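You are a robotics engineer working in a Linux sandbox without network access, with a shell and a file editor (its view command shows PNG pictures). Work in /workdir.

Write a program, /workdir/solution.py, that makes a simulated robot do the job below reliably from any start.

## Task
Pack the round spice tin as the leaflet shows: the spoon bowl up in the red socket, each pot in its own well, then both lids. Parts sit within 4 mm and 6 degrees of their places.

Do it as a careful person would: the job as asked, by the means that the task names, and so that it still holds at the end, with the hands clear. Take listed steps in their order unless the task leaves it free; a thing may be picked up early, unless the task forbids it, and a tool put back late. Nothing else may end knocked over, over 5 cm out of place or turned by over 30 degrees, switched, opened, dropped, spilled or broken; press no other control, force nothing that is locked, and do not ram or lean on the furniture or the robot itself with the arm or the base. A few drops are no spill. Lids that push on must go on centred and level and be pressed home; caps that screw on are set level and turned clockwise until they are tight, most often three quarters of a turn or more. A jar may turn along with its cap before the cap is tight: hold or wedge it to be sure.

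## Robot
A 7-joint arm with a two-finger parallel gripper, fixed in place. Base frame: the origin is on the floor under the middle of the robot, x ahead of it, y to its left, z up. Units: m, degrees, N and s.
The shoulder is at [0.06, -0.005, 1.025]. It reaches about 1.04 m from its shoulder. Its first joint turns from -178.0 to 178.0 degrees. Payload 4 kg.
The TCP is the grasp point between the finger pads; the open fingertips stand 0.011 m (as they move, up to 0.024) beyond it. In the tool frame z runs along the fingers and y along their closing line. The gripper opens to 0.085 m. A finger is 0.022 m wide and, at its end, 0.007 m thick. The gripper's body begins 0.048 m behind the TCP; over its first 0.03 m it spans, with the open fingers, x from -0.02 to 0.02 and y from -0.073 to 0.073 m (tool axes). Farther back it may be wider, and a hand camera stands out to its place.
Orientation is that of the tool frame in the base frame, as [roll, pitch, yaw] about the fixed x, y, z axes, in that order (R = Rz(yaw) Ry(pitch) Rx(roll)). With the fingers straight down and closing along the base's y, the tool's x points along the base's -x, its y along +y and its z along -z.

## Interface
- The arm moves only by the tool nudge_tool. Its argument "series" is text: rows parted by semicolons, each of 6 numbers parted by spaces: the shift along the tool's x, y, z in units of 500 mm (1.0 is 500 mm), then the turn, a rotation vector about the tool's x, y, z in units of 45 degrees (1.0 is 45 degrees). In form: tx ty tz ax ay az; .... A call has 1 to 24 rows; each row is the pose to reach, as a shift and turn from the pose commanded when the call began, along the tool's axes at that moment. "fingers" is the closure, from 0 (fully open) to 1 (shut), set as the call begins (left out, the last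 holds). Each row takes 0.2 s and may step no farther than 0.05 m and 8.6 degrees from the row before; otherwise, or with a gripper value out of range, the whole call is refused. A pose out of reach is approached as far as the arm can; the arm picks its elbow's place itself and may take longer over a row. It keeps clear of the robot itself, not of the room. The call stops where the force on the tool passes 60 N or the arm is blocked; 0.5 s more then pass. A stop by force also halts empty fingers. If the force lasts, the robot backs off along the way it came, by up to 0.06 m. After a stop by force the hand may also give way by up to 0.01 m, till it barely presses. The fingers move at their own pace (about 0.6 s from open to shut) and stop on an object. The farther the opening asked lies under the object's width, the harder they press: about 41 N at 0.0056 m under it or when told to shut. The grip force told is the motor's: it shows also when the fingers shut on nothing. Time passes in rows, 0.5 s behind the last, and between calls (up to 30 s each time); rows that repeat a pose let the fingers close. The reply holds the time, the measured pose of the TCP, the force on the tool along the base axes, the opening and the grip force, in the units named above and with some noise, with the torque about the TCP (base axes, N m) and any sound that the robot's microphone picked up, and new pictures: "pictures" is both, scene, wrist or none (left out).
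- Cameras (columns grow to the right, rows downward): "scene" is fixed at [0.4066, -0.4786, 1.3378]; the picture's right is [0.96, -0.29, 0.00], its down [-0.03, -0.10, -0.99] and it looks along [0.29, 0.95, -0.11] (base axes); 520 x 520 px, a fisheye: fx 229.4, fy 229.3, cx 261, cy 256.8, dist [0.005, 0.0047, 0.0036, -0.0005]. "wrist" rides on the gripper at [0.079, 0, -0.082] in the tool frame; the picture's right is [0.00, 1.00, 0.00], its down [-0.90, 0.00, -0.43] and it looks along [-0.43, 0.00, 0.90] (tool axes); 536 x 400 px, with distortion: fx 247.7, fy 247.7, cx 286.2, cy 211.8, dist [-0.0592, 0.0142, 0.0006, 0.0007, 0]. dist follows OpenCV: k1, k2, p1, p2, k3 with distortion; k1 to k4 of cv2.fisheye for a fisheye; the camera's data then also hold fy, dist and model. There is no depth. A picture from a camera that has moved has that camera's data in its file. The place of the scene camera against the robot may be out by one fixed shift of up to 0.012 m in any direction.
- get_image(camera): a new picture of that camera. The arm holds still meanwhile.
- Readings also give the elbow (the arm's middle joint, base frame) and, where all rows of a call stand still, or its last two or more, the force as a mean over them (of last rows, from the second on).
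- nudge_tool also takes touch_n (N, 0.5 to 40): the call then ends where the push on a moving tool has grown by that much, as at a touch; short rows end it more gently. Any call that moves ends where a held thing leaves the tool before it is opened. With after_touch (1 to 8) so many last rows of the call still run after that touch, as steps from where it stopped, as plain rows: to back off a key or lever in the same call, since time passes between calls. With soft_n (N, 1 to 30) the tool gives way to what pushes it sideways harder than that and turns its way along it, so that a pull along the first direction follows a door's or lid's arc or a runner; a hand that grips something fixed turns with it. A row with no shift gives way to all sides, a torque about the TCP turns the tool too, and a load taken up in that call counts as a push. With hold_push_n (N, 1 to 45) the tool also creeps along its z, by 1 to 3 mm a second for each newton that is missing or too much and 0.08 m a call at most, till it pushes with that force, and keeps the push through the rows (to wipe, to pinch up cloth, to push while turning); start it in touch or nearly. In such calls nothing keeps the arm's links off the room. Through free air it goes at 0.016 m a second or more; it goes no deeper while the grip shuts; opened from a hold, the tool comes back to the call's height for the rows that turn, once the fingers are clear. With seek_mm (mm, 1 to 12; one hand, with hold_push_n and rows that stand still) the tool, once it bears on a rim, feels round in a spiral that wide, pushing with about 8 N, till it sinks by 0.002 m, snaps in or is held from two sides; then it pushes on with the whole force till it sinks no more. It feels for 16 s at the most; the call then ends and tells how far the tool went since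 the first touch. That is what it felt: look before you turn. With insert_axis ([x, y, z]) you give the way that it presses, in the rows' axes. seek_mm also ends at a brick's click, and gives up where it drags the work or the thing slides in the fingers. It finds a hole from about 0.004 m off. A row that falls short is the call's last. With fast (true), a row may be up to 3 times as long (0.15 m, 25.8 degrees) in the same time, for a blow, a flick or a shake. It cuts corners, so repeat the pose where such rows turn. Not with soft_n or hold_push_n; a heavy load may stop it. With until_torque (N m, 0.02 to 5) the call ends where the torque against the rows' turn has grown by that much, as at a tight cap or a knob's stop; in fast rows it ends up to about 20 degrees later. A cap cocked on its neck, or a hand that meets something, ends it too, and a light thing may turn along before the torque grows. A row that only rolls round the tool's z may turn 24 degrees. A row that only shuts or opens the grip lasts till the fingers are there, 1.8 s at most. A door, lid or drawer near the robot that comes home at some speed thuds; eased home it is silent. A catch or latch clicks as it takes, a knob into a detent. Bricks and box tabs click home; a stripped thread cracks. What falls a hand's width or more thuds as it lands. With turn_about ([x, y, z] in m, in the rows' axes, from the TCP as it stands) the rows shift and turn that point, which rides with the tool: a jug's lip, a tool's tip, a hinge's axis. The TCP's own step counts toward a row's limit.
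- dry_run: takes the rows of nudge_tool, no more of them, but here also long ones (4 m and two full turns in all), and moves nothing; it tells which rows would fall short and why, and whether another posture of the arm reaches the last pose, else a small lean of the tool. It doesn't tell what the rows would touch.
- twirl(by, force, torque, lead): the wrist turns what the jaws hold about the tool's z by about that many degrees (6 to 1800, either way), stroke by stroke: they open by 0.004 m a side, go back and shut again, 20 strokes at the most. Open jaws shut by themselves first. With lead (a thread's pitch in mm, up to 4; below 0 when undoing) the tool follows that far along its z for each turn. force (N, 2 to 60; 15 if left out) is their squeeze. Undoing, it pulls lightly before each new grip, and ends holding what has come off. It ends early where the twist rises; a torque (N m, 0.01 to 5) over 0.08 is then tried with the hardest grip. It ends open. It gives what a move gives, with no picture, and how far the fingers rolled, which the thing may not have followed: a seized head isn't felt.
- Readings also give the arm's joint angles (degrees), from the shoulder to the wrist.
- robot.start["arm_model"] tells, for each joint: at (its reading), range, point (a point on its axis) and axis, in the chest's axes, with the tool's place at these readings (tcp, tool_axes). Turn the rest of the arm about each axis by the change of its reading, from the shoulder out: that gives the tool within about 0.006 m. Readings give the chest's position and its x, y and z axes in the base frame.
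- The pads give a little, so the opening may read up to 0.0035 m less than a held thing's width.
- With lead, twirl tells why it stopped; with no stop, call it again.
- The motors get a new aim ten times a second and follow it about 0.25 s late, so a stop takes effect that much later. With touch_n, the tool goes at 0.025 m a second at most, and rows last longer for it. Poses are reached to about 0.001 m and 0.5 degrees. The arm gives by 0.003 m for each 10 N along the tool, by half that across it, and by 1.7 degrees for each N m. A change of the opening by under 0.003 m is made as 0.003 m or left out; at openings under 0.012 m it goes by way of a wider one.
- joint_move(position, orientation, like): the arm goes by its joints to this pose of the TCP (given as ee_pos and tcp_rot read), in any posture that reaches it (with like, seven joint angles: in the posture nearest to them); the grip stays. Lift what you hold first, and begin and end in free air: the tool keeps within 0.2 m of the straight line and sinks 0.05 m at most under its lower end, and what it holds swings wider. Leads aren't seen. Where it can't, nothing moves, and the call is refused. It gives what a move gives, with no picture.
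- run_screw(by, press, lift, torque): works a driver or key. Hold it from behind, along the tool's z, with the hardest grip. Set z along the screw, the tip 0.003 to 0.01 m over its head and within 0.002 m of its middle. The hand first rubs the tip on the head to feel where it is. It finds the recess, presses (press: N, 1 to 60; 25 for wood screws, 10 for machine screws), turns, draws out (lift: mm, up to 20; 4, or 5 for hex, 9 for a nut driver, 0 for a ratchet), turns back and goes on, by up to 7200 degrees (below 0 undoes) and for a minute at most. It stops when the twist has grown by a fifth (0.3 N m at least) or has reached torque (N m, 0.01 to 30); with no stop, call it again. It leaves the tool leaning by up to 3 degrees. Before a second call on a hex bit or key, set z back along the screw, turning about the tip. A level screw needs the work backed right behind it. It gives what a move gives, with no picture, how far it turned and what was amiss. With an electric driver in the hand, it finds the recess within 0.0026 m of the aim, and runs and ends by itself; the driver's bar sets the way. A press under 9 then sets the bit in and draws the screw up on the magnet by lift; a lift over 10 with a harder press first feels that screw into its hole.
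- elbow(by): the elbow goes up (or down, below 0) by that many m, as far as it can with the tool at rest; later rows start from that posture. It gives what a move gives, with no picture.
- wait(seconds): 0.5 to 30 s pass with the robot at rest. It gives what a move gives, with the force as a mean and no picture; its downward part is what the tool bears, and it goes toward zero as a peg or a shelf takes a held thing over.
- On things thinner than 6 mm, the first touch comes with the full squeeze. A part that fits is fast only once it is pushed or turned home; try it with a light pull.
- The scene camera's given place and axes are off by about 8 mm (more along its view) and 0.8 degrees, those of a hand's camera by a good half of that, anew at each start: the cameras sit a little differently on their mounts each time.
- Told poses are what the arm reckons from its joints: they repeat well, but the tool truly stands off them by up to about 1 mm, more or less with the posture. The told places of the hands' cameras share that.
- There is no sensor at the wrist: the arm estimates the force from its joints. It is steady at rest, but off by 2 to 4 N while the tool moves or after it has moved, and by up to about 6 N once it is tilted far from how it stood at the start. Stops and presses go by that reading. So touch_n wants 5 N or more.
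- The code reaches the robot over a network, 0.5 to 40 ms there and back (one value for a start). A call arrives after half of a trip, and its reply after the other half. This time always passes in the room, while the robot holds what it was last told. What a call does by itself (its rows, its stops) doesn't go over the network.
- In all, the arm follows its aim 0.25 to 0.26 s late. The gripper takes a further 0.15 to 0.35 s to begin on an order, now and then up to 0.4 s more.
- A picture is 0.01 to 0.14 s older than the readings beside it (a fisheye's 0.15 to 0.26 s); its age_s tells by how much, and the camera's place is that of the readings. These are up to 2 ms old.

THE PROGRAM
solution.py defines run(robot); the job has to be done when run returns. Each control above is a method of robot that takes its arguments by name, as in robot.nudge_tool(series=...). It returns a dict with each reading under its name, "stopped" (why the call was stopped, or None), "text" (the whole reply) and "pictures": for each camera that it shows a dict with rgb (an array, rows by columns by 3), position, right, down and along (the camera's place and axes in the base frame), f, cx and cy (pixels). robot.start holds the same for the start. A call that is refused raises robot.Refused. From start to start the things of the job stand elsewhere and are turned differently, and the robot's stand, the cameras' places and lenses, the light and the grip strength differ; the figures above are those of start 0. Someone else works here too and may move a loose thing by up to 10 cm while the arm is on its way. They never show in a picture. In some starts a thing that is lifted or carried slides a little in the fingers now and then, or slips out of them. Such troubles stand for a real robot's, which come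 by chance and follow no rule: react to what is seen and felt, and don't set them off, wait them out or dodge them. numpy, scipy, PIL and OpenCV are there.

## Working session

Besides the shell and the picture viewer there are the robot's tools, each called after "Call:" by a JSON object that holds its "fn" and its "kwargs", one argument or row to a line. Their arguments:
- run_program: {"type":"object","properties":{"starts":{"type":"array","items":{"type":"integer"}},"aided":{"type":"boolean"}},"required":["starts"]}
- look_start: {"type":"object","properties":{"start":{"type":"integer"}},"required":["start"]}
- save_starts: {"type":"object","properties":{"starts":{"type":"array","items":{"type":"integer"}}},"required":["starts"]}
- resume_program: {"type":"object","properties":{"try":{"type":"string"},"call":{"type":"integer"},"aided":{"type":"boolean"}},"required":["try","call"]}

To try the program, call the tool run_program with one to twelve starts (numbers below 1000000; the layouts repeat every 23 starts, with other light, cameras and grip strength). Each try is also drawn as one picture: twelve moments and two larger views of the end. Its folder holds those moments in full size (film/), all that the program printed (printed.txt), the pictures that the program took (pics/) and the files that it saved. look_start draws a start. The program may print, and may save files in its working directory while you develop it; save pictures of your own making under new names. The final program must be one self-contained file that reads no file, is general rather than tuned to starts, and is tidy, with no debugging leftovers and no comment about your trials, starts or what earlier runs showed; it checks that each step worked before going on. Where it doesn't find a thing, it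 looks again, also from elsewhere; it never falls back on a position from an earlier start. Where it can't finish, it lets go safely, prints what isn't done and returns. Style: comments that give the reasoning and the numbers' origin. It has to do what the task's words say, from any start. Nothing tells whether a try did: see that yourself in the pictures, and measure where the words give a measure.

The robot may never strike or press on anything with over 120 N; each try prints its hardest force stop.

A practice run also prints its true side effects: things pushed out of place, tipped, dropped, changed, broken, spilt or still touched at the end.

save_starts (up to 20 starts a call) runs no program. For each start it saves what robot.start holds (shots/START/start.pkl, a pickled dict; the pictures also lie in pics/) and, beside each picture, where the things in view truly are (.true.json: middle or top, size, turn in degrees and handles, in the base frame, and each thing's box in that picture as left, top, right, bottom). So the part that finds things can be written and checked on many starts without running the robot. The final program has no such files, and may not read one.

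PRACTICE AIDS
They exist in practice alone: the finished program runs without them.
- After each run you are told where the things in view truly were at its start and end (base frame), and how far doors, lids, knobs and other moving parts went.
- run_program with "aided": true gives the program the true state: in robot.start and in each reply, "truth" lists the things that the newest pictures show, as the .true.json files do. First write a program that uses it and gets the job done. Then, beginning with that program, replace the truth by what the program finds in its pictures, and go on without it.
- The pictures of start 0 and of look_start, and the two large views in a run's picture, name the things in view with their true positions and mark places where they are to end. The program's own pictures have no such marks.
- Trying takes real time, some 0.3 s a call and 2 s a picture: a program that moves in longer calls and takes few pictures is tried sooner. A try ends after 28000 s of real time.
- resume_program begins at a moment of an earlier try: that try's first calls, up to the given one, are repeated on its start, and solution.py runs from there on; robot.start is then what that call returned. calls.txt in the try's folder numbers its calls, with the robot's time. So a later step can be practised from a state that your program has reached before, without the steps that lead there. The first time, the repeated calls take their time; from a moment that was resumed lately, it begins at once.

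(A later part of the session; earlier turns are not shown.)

```bash
cd /workdir && cat src/e_arm.py src/f_job.py src/z_debug.py
```

```text
# ------------------------------------------------------------------------------------------ moving

class Arm:
    """Moves to poses in the base frame. Every move starts from the measured pose and is checked."""

    def __init__(self, robot):
        self.robot, self.reply = robot, robot.start
        self.holding = False

    @property
    def tool(self):
        return tool_pose(self.reply)

    @property
    def gap(self):
        return self.reply['finger_gap']

    def unfold(self, tool):
        """Takes the elbow-up posture with a straight wrist, which `reachable` and `twist` assume."""
        angles = Rotation.from_matrix(tool.axes).as_euler('xyz', degrees=True)
        self.reply = self.robot.joint_move(position=tool.at.tolist(), orientation=angles.tolist(),
                                           like=[float(azimuth(tool.at)), 20, 0, 80, 0, 55, 0])

    def send(self, poses, gap=None, **options):
        steps = [self.tool.inverse() @ pose for pose in poses]
        series = ';'.join(' '.join('%.5f' % v for v in (*step.at / 0.5, *rotvec(step.axes) / 45)) for step in steps)
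        if gap is not None:
            options['fingers'] = float(np.clip(1 - gap / OPEN, 0, 1))
        self.reply = self.robot.nudge_tool(series=series, **options)
        if self.holding and (self.gap < EMPTY or 'left the tool' in (self.reply['stopped'] or '')):
            self.holding = False
            raise Trouble('it slipped out of the fingers')

    def path(self, goal, step, allowed=lambda tool: True):
        """Poses along the straightest allowed way; the hand turns the way round that its last joint can."""
        start = self.tool
        first, last = (azimuth(pose.at) + twist(pose) for pose in (start, goal))
        leaning = turn('z', -first) @ start.axes
        change = rotvec(turn('z', -last) @ goal.axes @ leaning.T)
        angle = np.hypot(np.linalg.norm(change), last - first)
        count = int(max(np.linalg.norm(goal.at - start.at) / step, angle / 8)) + 1      # a row: 50 mm, 8.6 degrees
        while count < 120:
            poses = [nearest(Pose(start.at + t * (goal.at - start.at),
                                  turn('z', first + t * (last - first)) @ spin(t * change) @ leaning), allowed)
                     for t in np.arange(1, count + 1) / count]
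            steps = [a.inverse() @ b for a, b in zip([start] + poses, poses)]
            if all(np.linalg.norm(s.at) < 0.048 and np.linalg.norm(rotvec(s.axes)) < 8.4 for s in steps):
                return poses
            count += 1 + count // 4
        raise Trouble('there is no way there')

    def move(self, goal, step=0.04, allowed=lambda tool: True, gap=None, picture=False):
        """A move through free air. A picture needs the arm at rest, so the last pose is repeated."""
        for _ in range(5):      # long ways take several calls, and a pressed arm first springs back
            poses = self.path(goal, step, allowed)
            if len(poses) > 22:
                self.send(poses[:22], gap)
            else:
                self.send(poses + poses[-1:] * (2 if picture else 1), gap, pictures='wrist' if picture else 'none')
            if self.reply['stopped']:
                raise Trouble('the arm was stopped: %s' % self.reply['stopped'])
            off = self.tool.inverse() @ poses[-1]
            if len(poses) <= 22 and np.linalg.norm(off.at) < 0.003 and np.linalg.norm(rotvec(off.axes)) < 1.5:
                return
        raise Trouble('the arm did not get there')

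    def feel(self, goal, force=7):
        """Goes toward the pose until it touches. The force reading errs by up to 4 N while moving."""
        poses = self.path(goal, max(0.003, np.linalg.norm(goal.at - self.tool.at) / 22))
        self.send(poses[:24], touch_n=force)
        return bool(self.reply['stopped'])

    def press(self):
        """Push fits take up to 45 N. The arm gives about 1 mm a newton, which is taken back afterwards."""
        if not self.feel(self.tool.shifted(-0.045 * UP), 40):
            self.send([self.tool.shifted(0.045 * UP)] * 2)

    def wipe(self, way):
        """From a touch, builds up a light push and keeps it on along the way."""
        self.send([self.tool] * 6 + self.path(self.tool.shifted(way), 0.004), hold_push_n=8)

    def fingers(self, gap):
        """They take up to 0.75 s to begin and 0.6 s to move."""
        self.holding = False
        self.send([self.tool] * 5, gap)

    def grip(self, width):
        self.fingers(0.0)
        if not EMPTY < self.gap < width + 0.003:
            raise Trouble('the fingers closed to %.1f mm, not on its %.0f mm' % (1000 * self.gap, 1000 * width))
        self.holding = True


# ----------------------------------------------------------------------------------------- the job

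# Looks over the table, 0.36 m above it, with the camera straight down; and from elsewhere.
SURVEYS = [[Pose(np.array([x, y, z]), attitude(0, lean)) for y in ys] for x, z, lean, ys in (
    (0.52, 1.14, 24, (-0.15, 0.12, 0.42)), (0.54, 1.07, 22, (0.47, 0.26, 0.02, -0.24)))]


def aim(point, distance, side, lean, high=12):
    """The tool pose whose camera has the point that many degrees over its axis, clear of the fingers."""
    axes = attitude(side, lean)
    return Pose(point - axes @ (distance * turn('y', high - CAMERA_TILT) @ UP + CAMERA), axes)


class Job:
    def __init__(self, robot):
        self.arm, self.scene = Arm(robot), Scene()
        self.mount, self.white = upright((0, 0, 0)), None
        self.held = self.grip = None        # the thing in the hand, and the tool's pose in its frame
        self.prepared = False

    # ----------------------------------------------------------------------------------- travelling

    def load_points(self, tool):
        return (tool @ self.grip.inverse())(trace(KINDS[self.held].held, UP + unit(0))[0])

    def allowed(self, tool):
        """For poses on the way: within reach, and with hand and load off the leaflet."""
        points = tool(hand_points(self.arm.gap))
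        if self.held:
            points = np.r_[points, self.load_points(tool)]
        return reachable(tool) and (not self.scene.leaflet or self.scene.off_leaflet(points) > 0.015)

    def aloft(self, tool):
        return self.scene.aloft(tool, self.held, self.grip) if self.scene.tin else tool

    def lift(self):
        high = self.aloft(self.arm.tool)
        if high.at[2] > self.arm.tool.at[2] + 0.005:
            self.arm.move(high, step=0.02, allowed=reachable)

    def travel(self, tool, **options):
        """Straight up first, then across to over that pose. A hand that leans far swings round righted."""
        self.lift()
        for end in (self.arm.tool, tool):
            if abs(leaning(end)) > 47:
                self.arm.move(self.aloft(Pose(end.at, attitude(heading(end), 0))), allowed=self.allowed)
        self.arm.move(self.aloft(tool), allowed=self.allowed, **options)

    # -------------------------------------------------------------------------------------- looking

    def view(self):
        view = View(self.arm.reply, self.mount, self.white)
        self.white = view.white
        return view

    def look_from(self, tool):
        self.travel(tool, gap=None if self.held else OPEN, picture=True)
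        return self.view()

    def look_down(self, point, side=0):
        """From 0.24 m straight above the point; a held thing keeps the hand's lean."""
        side += azimuth(point)
        if not self.held:
            return self.look_from(aim(point, 0.24, side, CAMERA_TILT - 12))
        axes = turn('z', side - heading(self.arm.tool)) @ self.arm.tool.axes
        return self.without_load(self.look_from(Pose(point + 0.28 * UP - axes @ CAMERA - 0.03 * unit(side), axes)))

    def without_load(self, view):
        if self.held in (None, 'clear lid'):
            return view
        return view.variant(seen=~view.covered(self.load_points(view.tool)))

    def prepare(self):
        """Calibrates the camera and finds everything."""
        scene = self.scene
        self.arm.unfold(SURVEYS[0][1])
        # The mount shows only when the hand turns and leans, so it also circles the table's middle.
        circle = [aim(np.array([0.6, 0.12, scene.board]), 0.33, side, lean) for side, lean in
                  ((0, 30), (70, 30), (140, 0), (70, 0), (0, -5), (-70, 30), (-130, 0))]
        replies = []
        for tool in [SURVEYS[0][k] for k in (1, 0, 2)] + circle:
            self.look_from(tool)
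            replies.append(self.arm.reply)
        self.mount, meetings = calibrate([View(reply, upright((0, 0, 0)), self.white) for reply in replies])
        if meetings < 100:
            raise Trouble('the hand camera could not be calibrated')
        advance = camera_advance([View(reply, self.mount, self.white) for reply in replies], self.arm.gap)
        self.mount = self.mount @ upright(advance * UP)
        views = [View(reply, self.mount, self.white) for reply in replies[:3]]
        scene.find_leaflet(views)
        scene.find_tin(views, WORK_AREA)
        self.locate_tin()
        scene.board = scene.tin.at[2] - TIN_HEIGHT
        for name in ('spoon', 'red', 'clear lid', 'steel lid'):
            scene.find(views, name, WORK_AREA)
        self.prepared = True

    def locate_tin(self, first_side=0):
        """Measures the tin's place and turn from straight above it; gives that view."""
        scene = self.scene
        for attempt, side in enumerate((first_side, 0, 60, -60, 0, 90)):
            if scene.tin:
                was = scene.tin.at
                view = self.look_down(was - 0.07 * UP, side)
                if scene.find_tin([view], square(was, 0.13)):
                    if level(scene.tin.at - was) < 0.02 and scene.orient_tin(view):
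                        return view
                    continue
            if not self.held:
                scene.find_tin([self.look_from(tool) for tool in SURVEYS[attempt % 2]], WORK_AREA)
        raise Trouble('the tin was not found')

    def locate(self, name):
        """Finds a thing where it was, else near there, else anywhere; gives views of it from above."""
        scene, handled, last = self.scene, name in self.scene.homes, self.scene.poses.get(name)
        for survey in SURVEYS + [None]:
            for _ in range(3):
                if name not in scene.poses:
                    break
                was = scene.poses.pop(name).at
                views = [self.look_down(was)]
                if handled:     # it may lie at any height and slope, which only slanting looks show
                    views += [self.look_from(aim(was, 0.2, azimuth(was) + side, -25, 8)) for side in (-135, 135)]
                if scene.find(views, name, square(was, 0.13)) and level(scene.poses[name].at - was) < 0.03:
                    return views
            if survey:
                scene.find([self.look_from(tool) for tool in survey], name, WORK_AREA)
        if last:        # the next attempt begins there again
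            scene.poses[name] = last
        raise Trouble('it was not found')

    def follow_load(self, view):
        """Measures how the held thing sits in the fingers, in which it may have slid or turned."""
        kind, pose = KINDS[self.held], view.tool @ self.grip.inverse()
        if kind is SPOON:
            if self.arm.gap < kind.width / 2 and abs(self.grip.axes[1, 1]) > 0.7:     # it has turned onto its faces
                pose = pose @ upright((0, 0, 0), -90)
            across = 0.001 * np.abs(view.tool.axes[:, 1] @ pose.axes)
            pose, score = fit([view.brass()], kind.held, pose, across + 0.002 * UP, (4, 4, 0),
                              blurs=(2, 1, 1, 1, 0, 0, 0, 0))
        else:
            # One picture shows depth and tilt less well than the grasp did, unless they have changed:
            # it can sink in the fingers, or swing about them, 10 mm up the knob.
            pose = pose @ upright((0, 0, 0), heading(view.tool) - bearing(pose.axes[:, 0]))
            still, score = fit([view], kind.held, pose, (0.001, 0.0005, 0), blurs=(1, 0, 0, 0, 0))
            slid, better = fit([view], kind.held, pose, (0.0007, 0.0007, 0.003), (2, 5, 0), kind.knob + 0.01)
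            pose, score = (slid, better) if better > score + 0.05 else (still, score)
        if score > 0.28:
            self.grip = pose.inverse() @ view.tool
        return score > 0.28

    # --------------------------------------------------------------------------- picking and placing

    def pick(self, name):
        """Finds a thing and lifts it; gives the pose in which it was found."""
        scene = self.scene
        views = self.locate(name)
        grip, width, gap = scene.plan_grasp(name)
        if grip is None:
            if scene.poses[name].tilt > FALLEN:
                self.drag(name)
            raise Trouble('there was no room or reach for the hand')
        tool = scene.poses[name] @ grip
        self.travel(scene.aloft(tool, name, grip), gap=gap)
        # A last look with the fingertips just over it: it may have been moved meanwhile.
        over = 0.045 if scene.poses[name].tilt > FALLEN else 0.032
        self.arm.move(tool.shifted(over * UP), step=0.025, picture=True)
        if not scene.confirm(views + [self.view()], name):
            raise Trouble('it was not where it had been seen')
        pose = scene.poses[name]
        scene.homes.setdefault(name, pose)
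        tool = pose @ grip
        self.arm.move(tool.shifted((over - 0.008) * UP))
        self.arm.feel(tool, 10)
        if np.linalg.norm(self.arm.tool.at - tool.at) > 0.005:
            raise Trouble('the fingers met something on the way down')
        self.arm.grip(width)
        held = self.arm.tool.inverse() @ scene.poses.pop(name)
        self.held, self.grip = name, Pose(held.at * (1, 0, 1), held.axes).inverse()     # the pads centre it
        self.lift()
        return pose

    def line_up(self, name):
        """Brings the held thing over its place, with both seen in one picture; gives the tool's goal."""
        scene = self.scene
        for _ in range(4):
            tool, cost = scene.plan_placing(name, self.grip, scene.goal(name))
            if cost == np.inf:
                raise Trouble('there is no room or reach for the hand')
            short = 0.06 if name == 'steel lid' else 0       # it hides the tin, so look from short of it
            view = self.look_from(tool.shifted(-short * unit(heading(tool))))
            self.follow_load(view)
            if not scene.follow_tin(self.without_load(view), 0 if short else 0.001):
                self.locate_tin()
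                continue
            tool, cost = scene.plan_placing(name, self.grip, scene.goal(name), [heading(tool)])
            if cost < np.inf:
                return tool
        raise Trouble('it could not be lined up')

    def place(self, name):
        scene, kind = self.scene, KINDS[name]

        def before_entry(tool, clear):
            return tool.at_height((scene.goal(name) @ self.grip).at[2] + kind.entry + clear)

        # If it catches on an edge it is lifted, lined up afresh, and tried a little to the side.
        for aside in ((0, 0), (0, 0), (0.0015, 0), (-0.0015, 0), (0, 0.0015), (0, -0.0015)):
            tool = self.line_up(name)
            self.arm.move(self.aloft(tool), allowed=reachable)
            self.arm.feel(before_entry(tool, 0.007), 10)
            if self.arm.tool.at[2] > before_entry(tool, 0.015).at[2]:
                continue
            if kind is SPOON:       # its tip swings easily, and shows best just over the socket
                self.arm.move(self.arm.tool, picture=True)
                view = self.view()
                if not (self.follow_load(view) and scene.follow_tin(view)):
                    continue
                tool, cost = scene.plan_placing(name, self.grip, scene.goal(name))
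                if cost == np.inf:
                    continue
            tool = tool.shifted(np.r_[aside, 0])
            self.arm.move(before_entry(tool, 0.005), step=0.01)
            self.arm.feel(tool if kind is SPOON else tool.shifted(-0.006 * UP))
            if self.arm.tool.at[2] < tool.at[2] + kind.slack:
                if kind is STEEL_LID:
                    self.arm.press()
                return self.let_go()
        raise Trouble('it would not go in')

    def let_go(self, spare=RELEASE):
        name = self.held
        self.scene.poses[name] = upright((self.arm.tool @ self.grip.inverse()).at)
        self.held = self.grip = None
        self.arm.fingers(max(self.arm.gap, KINDS[name].width) + spare)
        self.lift()

    def put_down(self):
        """Sets the held thing down on a free spot; failing that, right below."""
        tool, cost = self.scene.plan_setting_down(self.held, self.grip, self.arm.gap)
        if cost < np.inf:
            self.travel(tool)
        else:
            tool = self.arm.tool
        self.arm.feel(tool.at_height(self.scene.board))
        self.let_go(2 * RELEASE)

    # ------------------------------------------------------------------------------ setting to rights

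    def drag(self, name):
        """Draws a fallen thing 5 cm toward the most room, pressing on it with the shut fingers."""
        scene, pose, hand = self.scene, self.scene.poses[name], hand_points(0)
        # The far half of the bowl, where the fingers stay off a handle that slopes up; or the pot's top.
        spot = pose(0.008 * UP) if name == 'spoon' else pose(BODY_MIDDLE) + POT.radius * UP
        way = max(0.05 * unit(np.arange(0.0, 360, 15)),
                  key=lambda way: sum(scene.room(upright(spot + part * way), BOWL, name) for part in (0.3, 1)))
        tools = [tips_past(spot, 0, 0, attitude(side, lean)) for lean in (0, 15, -15) for side in range(0, 360, 20)]
        tool, cost = cheapest((tool, abs(leaning(tool)) + sum(scene.strain(end, hand, name, pose.inverse() @ tool, 0.001)
                                                              for end in (tool, tool.shifted(way)))) for tool in tools)
        if cost < np.inf:
            self.travel(tool, gap=0)
            self.arm.move(tool.shifted(0.03 * UP), step=0.025)
            self.arm.feel(tool.at_height(scene.board))
            scene.poses[name] = pose.shifted(way / 2)
            self.arm.wipe(way)
            self.lift()

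    def lay_spoon(self):
        """Lays a spoon that was taken by its handle on top of its rest, with the bowl standing out.

        Up there a hand that leans by 70 degrees can take it by the bowl, as the socket needs.
        """
        scene, hand, grips = self.scene, hand_points(0.028), (self.grip, grip_pose(SPOON, 0, -20))
        spots = [Pose(scene.rest.at + 0.034 * unit(side) + 0.002 * UP, turn('zyz', (180, 90, side)))
                 for side in np.arange(0.0, 360, 10)]
        spot, cost = cheapest((spot, scene.strain(spot @ grips[1], hand, 'spoon', grips[1], 0.001)
                               + scene.strain((spot @ grips[0]).shifted(0.008 * UP), hand, 'spoon', grips[0], 0.001))
                              for spot in spots)
        if cost == np.inf:
            raise Trouble('there is no room or reach for the hand')
        tool = spot @ self.grip
        self.travel(tool)
        self.arm.move(tool.shifted(0.015 * UP), step=0.025)
        self.arm.feel(tool.shifted(-0.005 * UP))
        self.let_go(0)

    def settle_spoon(self):
        """Whether the spoon stands in the socket. It can lean there by 9 degrees, and is then set upright."""
        scene = self.scene
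        for tries_left in (3, 2, 1, 0):
            self.locate_tin()
            tool, cost = cheapest(scene.plan_placing('spoon', grip_pose(SPOON, 0, lean), scene.goal('spoon'))
                                  for lean in (-10, -5, 0))
            grip = scene.goal('spoon').inverse() @ tool
            view = self.look_from(tool)
            if not scene.follow_tin(view):
                continue
            goal = scene.goal('spoon')
            inward, centred = goal.axes[:, 0], goal.shifted(SPOON_PLAY * goal.axes[:, 0])
            pose, score = best_of(fit([view.brass()], SPOON.outline, centred @ upright((0, 0, 0), yaw),
                                      (0.0012, 0.0012, 0), (4, 4, 10), -0.022) for yaw in (0, 45, 90, -45))
            if score < 0.33:
                return False
            # The socket's mouth lets the bowl stand 2 mm off; each degree of lean adds 0.4 mm.
            if level(pose.at - centred.at) < 0.0037:
                return True
            if tries_left and cost < np.inf:
                # Led inward and back out by its bowl, its handle is wiped upright on the socket's sides.
                off = (pose.at - goal.at) @ inward
                tool = (goal @ grip).shifted(max(off, 0) * inward)
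                self.travel(tool, gap=SPOON.width + RELEASE)
                self.arm.move(tool.shifted(0.02 * UP), step=0.025)
                self.arm.feel(tool, 10)
                self.arm.grip(SPOON.width)
                for bowl in (2 * SPOON_PLAY, 0):
                    self.arm.move(tool.shifted((bowl - off) * inward + 0.0015 * UP), step=0.002)
                self.arm.fingers(SPOON.width + RELEASE)
        raise Trouble('it leans in the socket')

    def recover(self):
        """Leaves the hand empty and high."""
        if self.held and self.arm.holding:
            return self.put_down()
        if self.held:       # it fell, so the search begins under the hand
            self.scene.poses[self.held] = upright(self.arm.tool.at).at_height(self.scene.homes[self.held].at[2])
        self.held = self.grip = None
        if self.arm.reply['finger_force'] > 1:
            self.arm.fingers(max(self.arm.gap, SPOON.width) + RELEASE)
        self.lift()

    # ---------------------------------------------------------------------------------------- steps

    def check(self, name):
        """Looks over a placed lid or all placed pots. What isn't seated, seen from two sides, is to be done again."""
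        scene = self.scene
        doubts = [pot for pot in scene.packed if pot in WELLS] if name in WELLS else [name]
        for side in (0, 70):
            view = self.locate_tin(side) if name in WELLS else self.look_down(scene.tin.at - 0.07 * UP, side)
            if name == 'clear lid':
                scene.follow_tin(view)
            doubts = [thing for thing in doubts if not scene.seated(view, thing)]
            if not doubts:
                return
        self.reopen(doubts)

    def reopen(self, names):
        for name in names:
            self.scene.packed.remove(name)
            self.scene.poses[name] = self.scene.goal(name)
        raise Trouble('not in place: ' + ', '.join(names))

    def pack(self, name):
        """One attempt at a step; for a thing that has fallen over, it may end with putting it to rights."""
        scene = self.scene
        if name == 'spoon' and name in scene.homes and self.settle_spoon():
            return scene.packed.append(name)
        if name == 'clear lid' and name not in scene.homes and not self.settle_spoon():      # before it is covered
            self.reopen(['spoon'])
        if self.pick(name).tilt > FALLEN:
            if name != 'spoon':
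                return self.put_down()
            if abs(leaning(self.grip)) > 60:        # held by its handle
                return self.lay_spoon()
        self.place(name)
        if name == 'spoon' and not self.settle_spoon():
            raise Trouble('it is not in the socket')
        scene.packed.append(name)
        if name != 'spoon':
            self.check(name)

    def open_steps(self):
        return [name for name in STEPS if name not in self.scene.packed]


def run(robot):
    job, attempts = Job(robot), Counter()

    def attempt(label, action, *arguments):
        try:
            action(*arguments)
        except (Trouble, robot.Refused) as trouble:
            print('%s: %s' % (label, trouble))
            return False
        return True

    while job.open_steps():
        step = job.open_steps()[0] if job.prepared else 'first look'
        attempts[step] += 1
        if attempts[step] > 10:
            break
        if not (attempt(step, job.pack, step) if job.prepared else attempt(step, job.prepare)):
            any(attempt('letting go', job.recover) for _ in range(3))
    attempt('withdrawing', job.travel, SURVEYS[0][1])
    print('Not done: %s.' % ', '.join(job.open_steps()) if job.open_steps() else 'The tin is packed and closed.')


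# ---- development wrapper (not part of the final program)
import pickle as _pk, traceback as _tb, time as _time
_TN = {'spoon': 'brass spice spoon', 'clear lid': 'clear inner lid', 'steel lid': 'steel tin lid', 'tin': 'round spice tin', **{c: c + ' spice pot' for c in WELLS}}
_LOG, _T, _F = [], {}, []
class _Rob:
    def __init__(s, r): s.r = r; s.start = r.start; s.Refused = r.Refused
    def __getattr__(s, k):
        def f(**kw):
            rep = getattr(s.r, k)(**kw)
            import inspect
            where = '>'.join(fr.function for fr in inspect.stack(0)[1:12][::-1] if fr.function not in ('w', 'run', '_run', 'send', '<listcomp>', '<module>', '_run_code', '_run_module_as_main', 'travel', 'look_from', 'pack', 'attempt', '<genexpr>'))
            keep = dict(rep)
            if rep.get('pictures'): keep['pictures'] = {c: {**p, 'rgb': cv2.imencode('.png', np.asarray(p['rgb'], np.uint8), [16, 1])[1]} for c, p in rep['pictures'].items()}
            _LOG.append((k, kw, keep, where))
            _T.update({t['name']: t for t in rep.get('truth', [])})
            _F.append('%d %s t%.1f %s gap%.1f F%s %s %s %s' % (len(_LOG), where, rep.get('time_s', 0), rep.get('ee_pos'), 1000 * rep.get('finger_gap', 0), rep.get('force'), rep.get('stopped') or '', rep.get('sound', ''), 'PIC' if rep.get('pictures') else ''))
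            return rep
        return f
def _err(name, pose, foot):
    t = _T.get(_TN[name])
    if not t or 'foot_top_z' not in t: return ''
    mid = pose((0, 0, t['size'][2] / 2 - foot))
    return '%s tilt %.0f/%d' % (np.round((mid - t['centre']) * 1000, 1), pose.tilt, t['tilt'])
def _watch(cls, fn, after):
    old = getattr(cls, fn)
    def w(self, *a, **k):
        r = old(self, *a, **k); _F.append('   %s %s' % (fn, after(self, r, *a))); return r
    setattr(cls, fn, w)
_watch(Scene, 'confirm', lambda s, r, v, n: '%s %s %s' % (n, r, _err(n, s.poses[n], KINDS[n].foot)))
_watch(Scene, 'find', lambda s, r, v, n, a: '%s %s %s' % (n, r, _err(n, s.poses[n], KINDS[n].foot) if n in s.poses else ''))
_watch(Scene, 'follow_tin', lambda s, r, *a: '%s %s' % (r, _err('tin', s.tin, TIN_HEIGHT)))
_watch(Scene, 'orient_tin', lambda s, r, *a: '%s %s yaw %.1f/%s' % (r, _err('tin', s.tin, TIN_HEIGHT), wrap(bearing(s.tin.axes[:, 0]) + 90), _T.get(_TN['tin'], {}).get('yaw')))
_watch(Scene, 'plan_grasp', lambda s, r, n: '%s lean %.0f twist %.0f gap %.3f' % (n, leaning(r[0]), twist(s.poses[n] @ r[0]), r[2]) if r[0] else 'None')
_watch(Job, 'follow_load', lambda s, r, v: '%s %s %s' % (s.held, r, _err(s.held, v.tool @ s.grip.inverse(), KINDS[s.held].foot)))
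_watch(Scene, 'seated', lambda s, r, v, n: '%s %s' % (n, r))
def _spoon(s):
    t = _T.get(_TN['spoon'])
    if not t: return ''
    q = s.scene.tin.inverse()(t['centre']) * 1000
    return 'x %.1f y %.1f tilt %d yaw %.0f' % (q[0] - 78, q[1], t['tilt'], wrap(t['yaw'] - bearing(s.scene.tin.axes[:, 0]) - 90))
_watch(Job, 'settle_spoon', lambda s, r: '%s %s' % (r, _spoon(s)))
_watch(Scene, 'find_fallen', lambda s, r, v, n, a: '%s %s' % (n, _err(n, r[n], KINDS[n].foot) if r else None))
_fit = fit
def fit(views, outline, pose, *a, **k):
    r = _fit(views, outline, pose, *a, **k)
    import sys
    who = sys._getframe(1).f_code.co_name
    if who in ('confirm', 'follow_tin', 'orient_tin', 'follow_load', 'seated', 'settle_spoon'):
        _F.append('      fit %s %.2f %s %s' % (who, r[1], np.round((pose.inverse() @ r[0]).at * 1000, 1), np.round(rotvec((pose.inverse() @ r[0]).axes), 1)))
    return r
_print = print
def print(*a):
    _F.append('PRINT ' + ' '.join(map(str, a))); _print('[%d]' % len(_LOG), *a)
_run = run
def run(robot):
    try: _run(_Rob(robot))
    except Exception: print(_tb.format_exc()[-900:])
    finally:
        if getattr(robot, 'replay', False) is not True:
            _pk.dump(({k: v for k, v in robot.start.items() if k != 'pictures'}, _LOG), open('log.pkl', 'wb')); open('full.txt', 'w').write('\n'.join(_F) + '\n')
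```

```bash
cd /workdir && cat rl.py sm.py x_pot.py x_spoon.py t38.py t39.py ed.py; ls runs | tail -30
```

```text
"""helpers on new-style logs"""
import pickle,glob,cv2,numpy as np
from core import *
from mont import mont
np.set_printoptions(precision=2,suppress=True,linewidth=200)
TN = {'spoon': 'brass spice spoon', 'clear lid': 'clear inner lid', 'steel lid': 'steel tin lid', 'tin': 'round spice tin', **{c: c + ' spice pot' for c in WELLS}}
class Run:
    def __init__(s,name):
        s.dir=sorted(glob.glob('/workdir/runs/%s'%name) or glob.glob('/workdir/runs/%s*'%name))[0]; s.start,s.L=pickle.load(open(s.dir+'/log.pkl','rb')); s.pics=[i+1 for i,l in enumerate(s.L) if l[2].get('pictures')]; s._m=None
    def reply(s,n):
        r=dict(s.L[n-1][2]); r['pictures']={c:{**p,'rgb':cv2.imdecode(p['rgb'],1)} for c,p in r['pictures'].items()}; return r
    def where(s,n): return s.L[n-1][3]
    def calib(s):
        if s._m is None:
            import os
            f=s.dir+'/mount.pkl'
            if os.path.exists(f): a,b,s.white=pickle.load(open(f,'rb')); s._m=Pose(a,b)
            else:
                I=upright((0,0,0)); w=View(s.reply(s.pics[0]),I).white
                s._m=calibrate([View(s.reply(n),I,w) for n in s.pics[:10]])[0]; s.white=w; pickle.dump((s._m.at,s._m.axes,w),open(f,'wb'))
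        return s._m
    def view(s,n): return View(s.reply(n),s.calib(),s.white)
    def truth(s,n):
        T={}
        for l in s.L[:n]: T.update({t['name']:t for t in l[2].get('truth',[])})
        return T
    def tpose(s,n,name):
        t=s.truth(n)[TN[name]]; foot=TIN_HEIGHT if name=='tin' else KINDS[name].foot
        return upright(np.array(t['centre'])+(foot-t['size'][2]/2)*UP,t.get('yaw',0)+(-90 if name=='tin' else 90))
def draw(v,items=(),k=2,gain=True):
    im=v.image.astype(np.float32)
    if gain: im=255*np.clip(im/np.percentile(im,99),0,1)**0.8
    im=cv2.resize(im.astype(np.uint8),None,fx=k,fy=k,interpolation=cv2.INTER_CUBIC)
    for j,(ol,p) in enumerate(items):
        for u in v.project(p(trace(ol,p.inverse()(v.camera.at))[0])): cv2.circle(im,tuple(np.round((u+.5)*k-.5).astype(int).tolist()),1,[(255,0,255),(0,255,0),(0,255,255),(255,255,0)][j%4],-1)
    return im
def save(ims,out,cols=2):
    h=max(i.shape[0] for i in ims); w=max(i.shape[1] for i in ims); rows=-(-len(ims)//cols); M=np.zeros((rows*h,cols*w,3),np.uint8)
    for j,i in enumerate(ims): M[j//cols*h:j//cols*h+i.shape[0],j%cols*w:j%cols*w+i.shape[1]]=i
    cv2.imwrite(out,M[...,::-1])
def runs(*prefixes):
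    for d in sorted(sum([glob.glob('/workdir/runs/%s*'%a) for a in prefixes],[])): yield d.split('/')[-1],Run(d.split('/')[-1])
import sys,re
from rl import *
for d in sorted(sum([glob.glob('/workdir/runs/%s*'%a) for a in sys.argv[1:]],[])):
    name=d.split('/')[-1]; R=Run(name)
    N=len(R.L); out=name+' '
    if any('truth' in l[2] for l in R.L):
        for n in STEPS:
            last=max([i for i,l in enumerate(R.L) if any(t['name']==TN[n] for t in l[2].get('truth',[]))],default=None)
            if last is None: out+=' %s ?'%n[:3]; continue
            T=R.truth(last+1); t=T[TN[n]]; sc=Scene(); sc.tin=R.tpose(last+1,'tin'); g=sc.goal(n); p=R.tpose(last+1,n)
            out+=' %s %.1f/%.0f/%d'%(n[:3],1000*level(p.at-g.at),1000*(p.at-g.at)[2],t['tilt'])+('y%.0f'%wrap(bearing(p.axes[:,0])-bearing(g.axes[:,0])) if n=='spoon' else '')
    print(out)
    txt=open(d+'/full.txt').read(); o='    '
    for k in ('confirm','follow_tin','orient_tin','follow_load','seated','settle_spoon'):
        v=sorted(float(x) for x in re.findall(r'fit %s (\S+)'%k,txt)); o+=' %s %s'%(k,v[:3])
    print(o)
_dropped = {}
_lu = Job.line_up
def _line_up(s, name):
    if name in WELLS and name not in _dropped:
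        rng = np.random.default_rng(int(s.mount.at[0] * 1e7) % 100000 + len(_dropped))
        tool, cost = s.scene.plan_placing(name, s.grip, s.scene.goal(name))
        p = s.arm.path(s.aloft(tool), 0.01, s.allowed)
        k = int(rng.uniform(0.0, 1.0) * len(p))
        way = tool.at - s.arm.tool.at; way[2] = 0; way /= level(way); way *= min(k, 10) / 10
        if k > 10: s.arm.move(p[k - 10], allowed=s.allowed)
        s.arm.holding = False
        s.arm.send([s.arm.tool.shifted(d * way) for d in (0.048, 0.09, 0.12)], 0.018)
        s.arm.fingers(0)
        t = _T[_TN[name]]; _dropped[name] = 1
        print('fell', name, 'r %.0f z %.0f tilt %d' % (1000 * level(t['centre'] - s.scene.tin.at), 1000 * (t['centre'][2] - 0.789), t['tilt']))
        raise Trouble('drop')
    return _lu(s, name)
Job.line_up = _line_up
def _run(robot):
    job = Job(robot); job.prepare()
    for name in STEPS[:8]:
        for k in range(6):
            try:
                job.pack(name)
                if name in job.scene.packed: break
                t = _T[_TN[name]]; print('set', name, t['tilt'])
            except (Trouble, robot.Refused) as e:
                if str(e) != 'drop': print(name, e)
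                try: job.recover()
                except Trouble as e: print('recover', e); job.recover()
        else:
            print('FAILED', name); return
    print('ALL')
_ff = Scene.find_fallen
def _oracle(s, views, name, area):
    if name not in WELLS: return _ff(s, views, name, area)
    t = _T[_TN[name]]
    if t['centre'][2] < 0.7: raise KeyError('floor')
    c = np.array(t['centre']); best = []
    for side in range(0, 360, 5):
        A = turn('zyz', (180, t['tilt'], side)); p = Pose(c + A @ np.array([0, 0, 0.011]), A)
        best.append((p, support(views, LYING_POT, p, blur=1)[0]))
    p, sc = fit(views, LYING_POT, best_of(best)[0], 0.001, (3, 3, 0), -0.02)
    _F.append('   oracle %s %.2f %s' % (name, sc, _err(name, p, POT.foot)))
    return {name: p}
Scene.find_fallen = _oracle
def _until(job, name, n=5):
    for k in range(n):
        try:
            job.pack(name)
            if name in job.scene.packed: return k + 1
        except Trouble as e:
            print(name, e)
            try: job.recover()
            except Trouble as e: print('recover', e); job.recover()
    return 0
def _run(robot):
    job = Job(robot); job.prepare(); sc = job.scene
    rng = np.random.default_rng(int(robot.start['ee_pos'][0] * 1e4))
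    flip = 0
    old = Scene.confirm
    def conf(s, v, n):
        r = old(s, v, n)
        if n not in s.homes and flip: s.homes[n] = s.poses[n]; s.poses[n] = s.poses[n] @ upright((0, 0, 0), 45)
        return r
    Scene.confirm = conf
    for k in range(4):
        n = _until(job, 'spoon', 6)
        print('RES', k, 'flip' * flip * (k == 0), 'attempts', n, _spoon(job), 'tin', _T[_TN['tin']]['centre'][:2])
        if not n or k == 3: break
        sc.packed.clear()
        tool = cheapest(sc.plan_placing('spoon', grip_pose(SPOON, 0, lean), sc.goal('spoon')) for lean in (-10, -5, 0))[0]
        job.travel(tool, gap=0.023); job.arm.feel(tool, 10); job.arm.fingers(0); job.arm.holding = False
        job.held, job.grip = 'spoon', sc.goal('spoon').inverse() @ job.arm.tool
        home = sc.homes['spoon'].shifted(np.r_[rng.normal(0, 0.002, 2), 0.018 + rng.uniform(0.005, 0.03)])
        t = Pose(home.at, attitude(rng.uniform(-30, 30), 0) @ job.grip.axes.T) @ job.grip
        try: job.travel(t); job.arm.move(t, allowed=reachable)
        except Trouble as e: print('own', e)
        job.arm.fingers(0.03); job.arm.fingers(0); job.recover()
        print('fell', _T[_TN['spoon']]['centre'], _T[_TN['spoon']]['tilt'])
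import sys
from rl import *
def state(nm,n,name):
    R=Run(nm); sc=Scene(); sc.tin=R.tpose(n,'tin'); sc.leaflet=upright((sc.tin.at[0]+0.15,sc.tin.at[1]+0.216,0.78))
    T=R.truth(n)
    for k in STEPS:
        if k!=name and TN[k] in T: sc.poses[k]=R.tpose(n,k)
    ns=[m for m in R.pics if m<=n][-3:]; vs=[R.view(m) for m in ns]
    t=T[TN[name]]; c=np.array(t['centre']); best=[]
    for side in range(0,360,5):
        A=turn('zyz',(180,t['tilt'],side)); p=Pose(c+A@np.array([0,0,0.011]),A); best.append((p,support(vs,LYING_POT,p,blur=1)[0]))
    sc.poses[name]=best_of(best)[0]
    return sc
if __name__=='__main__':
  for nm,n,name in (('027_start4',107,'yellow'),('027_start3',110,'white'),('027_start9',48,'red'),('026_start26',124,'orange')):
    sc=state(nm,n,name); p=sc.poses[name]; print(nm,'tilt %.0f heading %.0f'%(p.tilt,bearing(p.axes[:,2])))
    for w in (POT.width,BODY_WIDTH):
        print('  ',w,[('%.0f'%leaning(g),'%.1f'%(1000*sc.room(p@g,hand_points(w+RELEASE),name)),'%.0f'%twist(p@g),'R' if reachable(p@g) else '-') for g,ww,c in sc.grips(name) if ww==w and leaning(g)>0])
from t38 import *
import time
for nm,n,name in (('027_start4',107,'yellow'),('026_start26',124,'orange'),('027_start3',110,'white'),('027_start9',48,'red'),('027_start13',92,'yellow')):
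    sc=state(nm,n,name); p=sc.poses[name]; t=time.time(); g,w,gap=sc.plan_grasp(name)
    print(nm,g and (round(leaning(g)),round(heading(g)),w,gap,round(1000*sc.room(p@g,hand_points(gap),name),1)),round(time.time()-t,1))
    if g:
        R=Run(nm); sc.homes={k:R.tpose(12,k) for k in STEPS[1:STEPS.index(name)+1]}; t=time.time(); tool,c=sc.plan_setting_down(name,g,w); q=tool@g.inverse(); print('   ',q.at,round(q.tilt),round(leaning(tool)),round(heading(tool)),c,round(time.time()-t,1))
import glob
def _f(p,a):
    c=[f for f in sorted(glob.glob('/workdir/src/*.py')) if a in open(f).read()]
    if '/workdir/src/'+p in c: return '/workdir/src/'+p
    assert len(c)==1,(p,a,c); return c[0]
def sub(p,a,b):
    p=_f(p,a); s=open(p).read(); open(p,'w').write(s.replace(a,b))
def between(p,a,b,new):
    p=_f(p,a); s=open(p).read(); i=s.index(a); j=s.index(b,i) if b else len(s); open(p,'w').write(s[:i]+new+s[j:])
023_start9
024_start13
024_start4
024_start9
025_start13
025_start17
025_start4
025_start9
026_start26
026_start27
026_start28
026_start29
026_start30
026_start31
026_start32
026_start33
026_start34
026_start35
026_start36
026_start37
027_start13
027_start3
027_start4
027_start9
028_start13
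028_start17
028_start20
028_start3
028_start4
028_start9
```

```bash
cd /workdir && grep -H -B3 "oracle" runs/02[78]_*/full.txt | grep -E "oracle|PIC" | grep -A1 PIC | grep -v '^--' | paste - - | sed -E 's/runs\/([0-9a-z_]+)\/full.txt-([0-9]+) ([a-z_>]+) .*oracle/\1 \2 \3/' | head -80
```

```text
runs/027_start13/full.txt-86 pick>locate>move t221.1 [0.596, 0.3319, 0.931] gap85.2 F[-1.6, -1.0, 0.7]   PIC	runs/027_start13/full.txt-88 pick>locate>move t230.0 [0.5708, 0.368, 0.9308] gap85.2 F[-2.7, 0.3, -1.0]   PIC
runs/027_start13/full.txt:   oracle yellow 0.38 [ 0.2 -0.8 -0. ] tilt 88/88	runs/027_start13/full.txt-90 pick>locate>move t240.6 [0.5822, 0.2353, 0.9361] gap85.2 F[-1.1, -0.8, 1.0]   PIC
027_start13 92 pick>locate>move yellow 0.44 [ 0.3 -0.7 -0.2] tilt 88/88
runs/027_start13/full.txt-105 pick>locate>move t288.8 [0.4725, 0.4226, 0.9385] gap84.8 F[-1.5, -2.1, 0.9]   PIC	runs/027_start13/full.txt-107 pick>locate>move t297.3 [0.4413, 0.4516, 0.9391] gap84.8 F[-3.8, 0.5, 0.1]   PIC
runs/027_start13/full.txt:   oracle yellow 0.00 [0.  0.  0.2] tilt 0/0	runs/027_start13/full.txt-109 pick>locate>move t308.9 [0.5211, -0.15, 1.14] gap84.8 F[-3.2, 1.4, 0.0]   PIC
runs/027_start13/full.txt-110 pick>locate>move t311.4 [0.519, 0.1198, 1.1407] gap84.8 F[-2.3, 0.4, 0.3]   PIC	runs/027_start13/full.txt-111 pick>locate>move t314.1 [0.5203, 0.4202, 1.141] gap84.8 F[-2.0, -0.5, -1.9]   PIC
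runs/027_start13/full.txt:   oracle yellow 0.00 [0.  0.  0.2] tilt 0/0	runs/027_start13/full.txt-112 pick>locate>move t323.5 [0.5185, -0.1502, 1.1397] gap84.8 F[-1.6, 1.0, -0.8]   PIC
runs/027_start13/full.txt-113 pick>locate>move t325.9 [0.5211, 0.1203, 1.1394] gap84.8 F[-2.5, 0.0, -0.7]   PIC	runs/027_start13/full.txt-114 pick>locate>move t329.2 [0.52, 0.4192, 1.1404] gap84.8 F[-2.7, 0.8, -2.0]   PIC
runs/027_start13/full.txt:   oracle yellow 0.00 [0.  0.  0.2] tilt 0/0	runs/027_start13/full.txt-115 pick>locate>move t337.8 [0.5197, -0.1499, 1.1399] gap84.8 F[-1.6, 0.8, -0.9]   PIC
runs/027_start13/full.txt-116 pick>locate>move t340.2 [0.5197, 0.1201, 1.1398] gap84.8 F[-2.1, -0.1, 0.4]   PIC	runs/027_start13/full.txt-117 pick>locate>move t342.8 [0.5196, 0.4197, 1.14] gap84.8 F[-1.7, -0.5, -0.4]   PIC
runs/027_start13/full.txt:   oracle yellow 0.00 [0.  0.  0.2] tilt 0/0	runs/027_start3/full.txt-104 pick>locate>move t260.1 [0.4831, 0.0658, 0.9325] gap85.3 F[0.8, -2.8, 0.2]   PIC
027_start3 106 pick>locate>move white 0.19 [ 0.5 -0.2  0.7] tilt 53/54
runs/027_start3/full.txt-108 pick>locate>move t278.7 [0.5333, 0.0763, 0.9412] gap85.3 F[2.2, -1.6, -0.3]   PIC	runs/027_start3/full.txt-110 pick>locate>move t286.9 [0.5241, 0.1189, 0.941] gap85.3 F[0.6, -2.2, -0.2]   PIC
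runs/027_start3/full.txt:   oracle white 0.30 [ 0.9 -0.2 -0.4] tilt 54/54	runs/027_start3/full.txt-112 pick>locate>move t297.6 [0.5335, 0.0762, 0.94] gap85.3 F[0.1, -1.7, -1.0]   PIC
027_start3 114 pick>locate>move white 0.30 [ 0.9 -0.1 -0.3] tilt 54/54
runs/027_start3/full.txt-116 pick>locate>move t316.6 [0.5336, 0.0763, 0.9397] gap85.3 F[0.7, -2.6, -0.4]   PIC	runs/027_start3/full.txt-118 pick>locate>move t324.9 [0.5246, 0.1185, 0.9399] gap85.3 F[0.1, -0.8, 0.2]   PIC
runs/027_start3/full.txt:   oracle white 0.31 [ 0.9 -0.1 -0.6] tilt 54/54	runs/027_start3/full.txt-120 pick>locate>move t335.4 [0.5346, 0.0757, 0.9396] gap85.3 F[-0.6, -2.1, -0.8]   PIC
027_start3 122 pick>locate>move white 0.31 [ 0.9 -0.4 -0.4] tilt 53/54
runs/027_start3/full.txt-124 pick>locate>move t354.3 [0.5342, 0.0757, 0.9397] gap85.3 F[1.0, -1.0, -1.2]   PIC	runs/027_start3/full.txt-126 pick>locate>move t362.6 [0.5244, 0.1187, 0.9397] gap85.3 F[0.5, -1.8, 0.1]   PIC
runs/027_start3/full.txt:   oracle white 0.31 [ 0.9 -0.3 -0.3] tilt 53/54	runs/027_start4/full.txt-101 pick>locate>move t255.2 [0.7289, 0.0652, 0.9316] gap85.1 F[-0.4, -0.5, 0.5]   PIC
027_start4 103 pick>locate>move yellow 0.42 [0.4 0.3 0. ] tilt 63/64
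runs/027_start4/full.txt-105 pick>locate>move t274.7 [0.6797, 0.0144, 0.9373] gap85.1 F[-0.1, 1.2, 1.5]   PIC	runs/027_start4/full.txt-107 pick>locate>move t283.2 [0.6764, 0.0567, 0.9368] gap85.1 F[0.5, -1.1, 1.0]   PIC
runs/027_start4/full.txt:   oracle yellow 0.46 [0.1 0.2 0.6] tilt 63/64	runs/027_start4/full.txt-109 pick>locate>move t293.8 [0.6785, 0.0142, 0.9371] gap85.1 F[-0.8, 0.1, 0.3]   PIC
027_start4 111 pick>locate>move yellow 0.46 [0.2 0.1 0.7] tilt 63/64
runs/027_start4/full.txt-113 pick>locate>move t312.9 [0.6791, 0.0132, 0.9362] gap85.1 F[0.4, -0.1, 1.6]   PIC	runs/027_start4/full.txt-115 pick>locate>move t321.3 [0.6762, 0.0565, 0.9382] gap85.1 F[-0.2, 0.3, 0.1]   PIC
runs/027_start4/full.txt:   oracle yellow 0.47 [0.2 0.3 0.6] tilt 63/64	runs/027_start4/full.txt-117 pick>locate>move t331.8 [0.6789, 0.0142, 0.9369] gap85.1 F[0.3, 1.3, 1.3]   PIC
027_start4 119 pick>locate>move yellow 0.47 [0.2 0.1 0.7] tilt 63/64
runs/027_start9/full.txt-42 pick>locate>move t106.0 [0.6033, 0.1257, 0.9315] gap85.3 F[0.4, 0.5, -0.5]   PIC	runs/027_start9/full.txt-44 pick>locate>move t114.3 [0.5906, 0.1664, 0.9321] gap85.3 F[1.0, 0.2, 1.6]   PIC
runs/027_start9/full.txt:   oracle red 0.36 [-0.4  0.5  1. ] tilt 89/89	runs/027_start9/full.txt-46 pick>locate>move t124.6 [0.5433, 0.2189, 0.925] gap85.3 F[-0.7, 0.2, 1.0]   PIC
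027_start9 48 pick>locate>move red 0.26 [0.2 0.7 0.3] tilt 89/89
runs/027_start9/full.txt-50 pick>locate>move t143.5 [0.5439, 0.2187, 0.924] gap85.3 F[0.1, 0.0, 1.0]   PIC	runs/027_start9/full.txt-52 pick>locate>move t151.9 [0.5251, 0.2568, 0.924] gap85.3 F[0.3, 0.0, 0.2]   PIC
runs/027_start9/full.txt:   oracle red 0.27 [0.2 0.7 0.5] tilt 89/89	runs/027_start9/full.txt-54 pick>locate>move t162.4 [0.5442, 0.219, 0.9243] gap85.3 F[0.0, 1.0, 1.0]   PIC
027_start9 56 pick>locate>move red 0.29 [0.1 0.9 0.3] tilt 89/89
runs/027_start9/full.txt-58 pick>locate>move t181.2 [0.5443, 0.2199, 0.9252] gap85.3 F[0.5, 1.0, 0.5]   PIC	runs/027_start9/full.txt-60 pick>locate>move t189.5 [0.5239, 0.2582, 0.9251] gap85.3 F[0.7, -0.2, 2.2]   PIC
runs/027_start9/full.txt:   oracle red 0.26 [-0.1  0.9  0.2] tilt 89/89	runs/027_start9/full.txt-62 pick>locate>move t200.2 [0.544, 0.2188, 0.9245] gap85.3 F[-0.2, -0.9, 0.5]   PIC
027_start9 64 pick>locate>move red 0.28 [0.2 0.7 0.6] tilt 89/89
runs/028_start13/full.txt-42 pick>locate>move t103.0 [0.5788, 0.2194, 0.9316] gap85.2 F[-2.5, 0.1, -0.2]   PIC	runs/028_start13/full.txt-44 pick>locate>move t111.3 [0.5597, 0.2589, 0.9323] gap85.2 F[-0.9, -0.8, -1.8]   PIC
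runs/028_start13/full.txt:   oracle red 0.32 [-0.2 -0.4 -0.1] tilt 164/165	runs/028_start13/full.txt-52 pick>locate>move t134.2 [0.5697, 0.2198, 0.9233] gap85.2 F[-1.4, -1.2, -0.4]   PIC
028_start13 54 pick>locate>move red 0.39 [ 0.  -0.9  0.7] tilt 89/89
runs/028_start13/full.txt-59 pick>locate>move t157.6 [0.5592, 0.2132, 0.9245] gap85.2 F[-2.1, -0.6, 0.9]   PIC	runs/028_start13/full.txt-61 pick>locate>move t165.9 [0.5408, 0.2517, 0.9248] gap85.2 F[-0.9, 0.0, 0.4]   PIC
runs/028_start13/full.txt:   oracle red 0.40 [ 0.1 -1.   0.4] tilt 90/89	runs/028_start13/full.txt-66 pick>locate>move t180.9 [0.5585, 0.2128, 0.9249] gap85.2 F[-1.4, -1.4, 0.2]   PIC
028_start13 68 pick>locate>move red 0.38 [ 0.1 -1.   0.4] tilt 90/89
runs/028_start13/full.txt-82 pick>locate>move t226.4 [0.5354, 0.4196, 0.9777] gap84.8 F[-0.7, -0.8, -1.7]   PIC	runs/028_start13/full.txt-84 pick>locate>move t235.1 [0.5049, 0.4499, 0.978] gap84.8 F[-3.0, 0.8, -0.7]   PIC
runs/028_start13/full.txt:   oracle red 0.38 [ 0.2 -0.8  0.4] tilt 138/138	runs/028_start13/full.txt-86 pick>locate>move t245.6 [0.4653, 0.432, 0.9233] gap84.8 F[-1.2, -0.7, -0.5]   PIC
028_start13 88 pick>locate>move red 0.41 [ 0.4 -0.3 -0.2] tilt 137/138
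runs/028_start17/full.txt-47 pick>locate>move t111.0 [0.6166, 0.095, 0.9316] gap85.2 F[-0.3, 0.4, 2.0]   PIC	runs/028_start17/full.txt-49 pick>locate>move t119.4 [0.607, 0.1373, 0.9311] gap85.2 F[-1.2, 1.2, -0.1]   PIC
runs/028_start17/full.txt:   oracle red 0.24 [-0.6  0.5 -0.8] tilt 90/89	runs/028_start17/full.txt-51 pick>locate>move t130.4 [0.6663, 0.1102, 0.9228] gap85.2 F[0.3, 2.3, -0.8]   PIC
028_start17 53 pick>locate>move red 0.29 [-0.1 -0.  -0.7] tilt 89/89
runs/028_start17/full.txt-62 pick>locate>move t163.5 [0.688, 0.0991, 0.9222] gap84.8 F[0.7, 1.3, -0.5]   PIC	runs/028_start17/full.txt-64 pick>locate>move t172.1 [0.6799, 0.1409, 0.9233] gap84.8 F[-1.5, 0.6, -1.4]   PIC
runs/028_start17/full.txt:   oracle red 0.31 [ 0.3 -0.1 -0.6] tilt 89/89	runs/028_start17/full.txt-72 pick>locate>move t195.7 [0.7196, 0.0667, 0.9225] gap85.2 F[-0.2, 1.4, -0.7]   PIC
028_start17 74 pick>locate>move red 0.30 [-0.1  0.2 -0.8] tilt 146/144
runs/028_start17/full.txt-83 pick>locate>move t230.2 [0.7234, 0.092, 0.9221] gap85.2 F[0.2, 1.6, -0.9]   PIC	runs/028_start17/full.txt-85 pick>locate>move t238.7 [0.7163, 0.1346, 0.9237] gap85.2 F[-1.7, -0.4, 0.0]   PIC
runs/028_start17/full.txt:   oracle red 0.31 [-0.3 -0.4 -1.6] tilt 160/158	runs/028_start4/full.txt-42 pick>locate>move t103.3 [0.664, 0.0499, 0.9302] gap85.1 F[-0.5, -0.5, 1.5]   PIC
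028_start4 44 pick>locate>move red 0.21 [-0.4  0.3 -0.1] tilt 91/89
runs/028_start4/full.txt-46 pick>locate>move t122.6 [0.6205, 0.125, 0.9224] gap85.1 F[0.2, 0.0, 2.2]   PIC	runs/028_start4/full.txt-48 pick>locate>move t130.9 [0.609, 0.1681, 0.9232] gap85.1 F[0.1, 0.4, 0.8]   PIC
runs/028_start4/full.txt:   oracle red 0.36 [-0.1  0.4  0.5] tilt 89/89	runs/028_start4/full.txt-57 pick>locate>move t155.9 [0.5989, 0.1128, 0.9235] gap85.1 F[0.3, -0.2, 1.8]   PIC
028_start4 59 pick>locate>move red 0.40 [ 0.   0.3 -0.2] tilt 89/89
runs/028_start9/full.txt-136 pick>locate>move t335.6 [0.5566, 0.1086, 0.933] gap85.3 F[-0.6, 0.4, -0.6]   PIC	runs/028_start9/full.txt-138 pick>locate>move t343.9 [0.5453, 0.1501, 0.933] gap85.3 F[-0.1, 0.3, 1.7]   PIC
runs/028_start9/full.txt:   oracle brown 0.35 [0.4 0.7 0.1] tilt 127/126	runs/028_start9/full.txt-140 pick>locate>move t354.8 [0.6003, 0.137, 0.9511] gap85.3 F[-0.8, 0.8, 0.0]   PIC
028_start9 142 pick>locate>move brown 0.35 [0.5 1.2 0.1] tilt 127/126
runs/028_start9/full.txt-148 pick>locate>move t381.2 [0.6005, 0.1378, 0.952] gap85.3 F[-0.8, 0.0, 0.8]   PIC	runs/028_start9/full.txt-150 pick>locate>move t389.5 [0.5865, 0.1792, 0.951] gap85.3 F[0.4, -0.7, 1.4]   PIC
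runs/028_start9/full.txt:   oracle brown 0.37 [0.5 1.  0.5] tilt 127/126	runs/028_start9/full.txt-156 pick>locate>move t407.4 [0.5999, 0.1372, 0.9518] gap85.3 F[-0.1, 0.9, 0.0]   PIC
028_start9 158 pick>locate>move brown 0.36 [0.6 1.2 0.1] tilt 127/126
runs/028_start9/full.txt-170 pick>locate>move t448.9 [0.5998, 0.1377, 0.952] gap85.3 F[0.9, 1.5, -0.1]   PIC	runs/028_start9/full.txt-172 pick>locate>move t457.2 [0.5865, 0.1802, 0.9522] gap85.3 F[0.5, -0.6, 0.9]   PIC
runs/028_start9/full.txt:   oracle brown 0.33 [ 0.1  1.4 -0.4] tilt 127/126	runs/028_start9/full.txt-184 pick>locate>move t489.9 [0.6, 0.1376, 0.9508] gap84.9 F[0.9, -0.3, 0.8]   PIC
028_start9 186 pick>locate>move brown 0.33 [ 1.   1.1 -0.2] tilt 125/125
```

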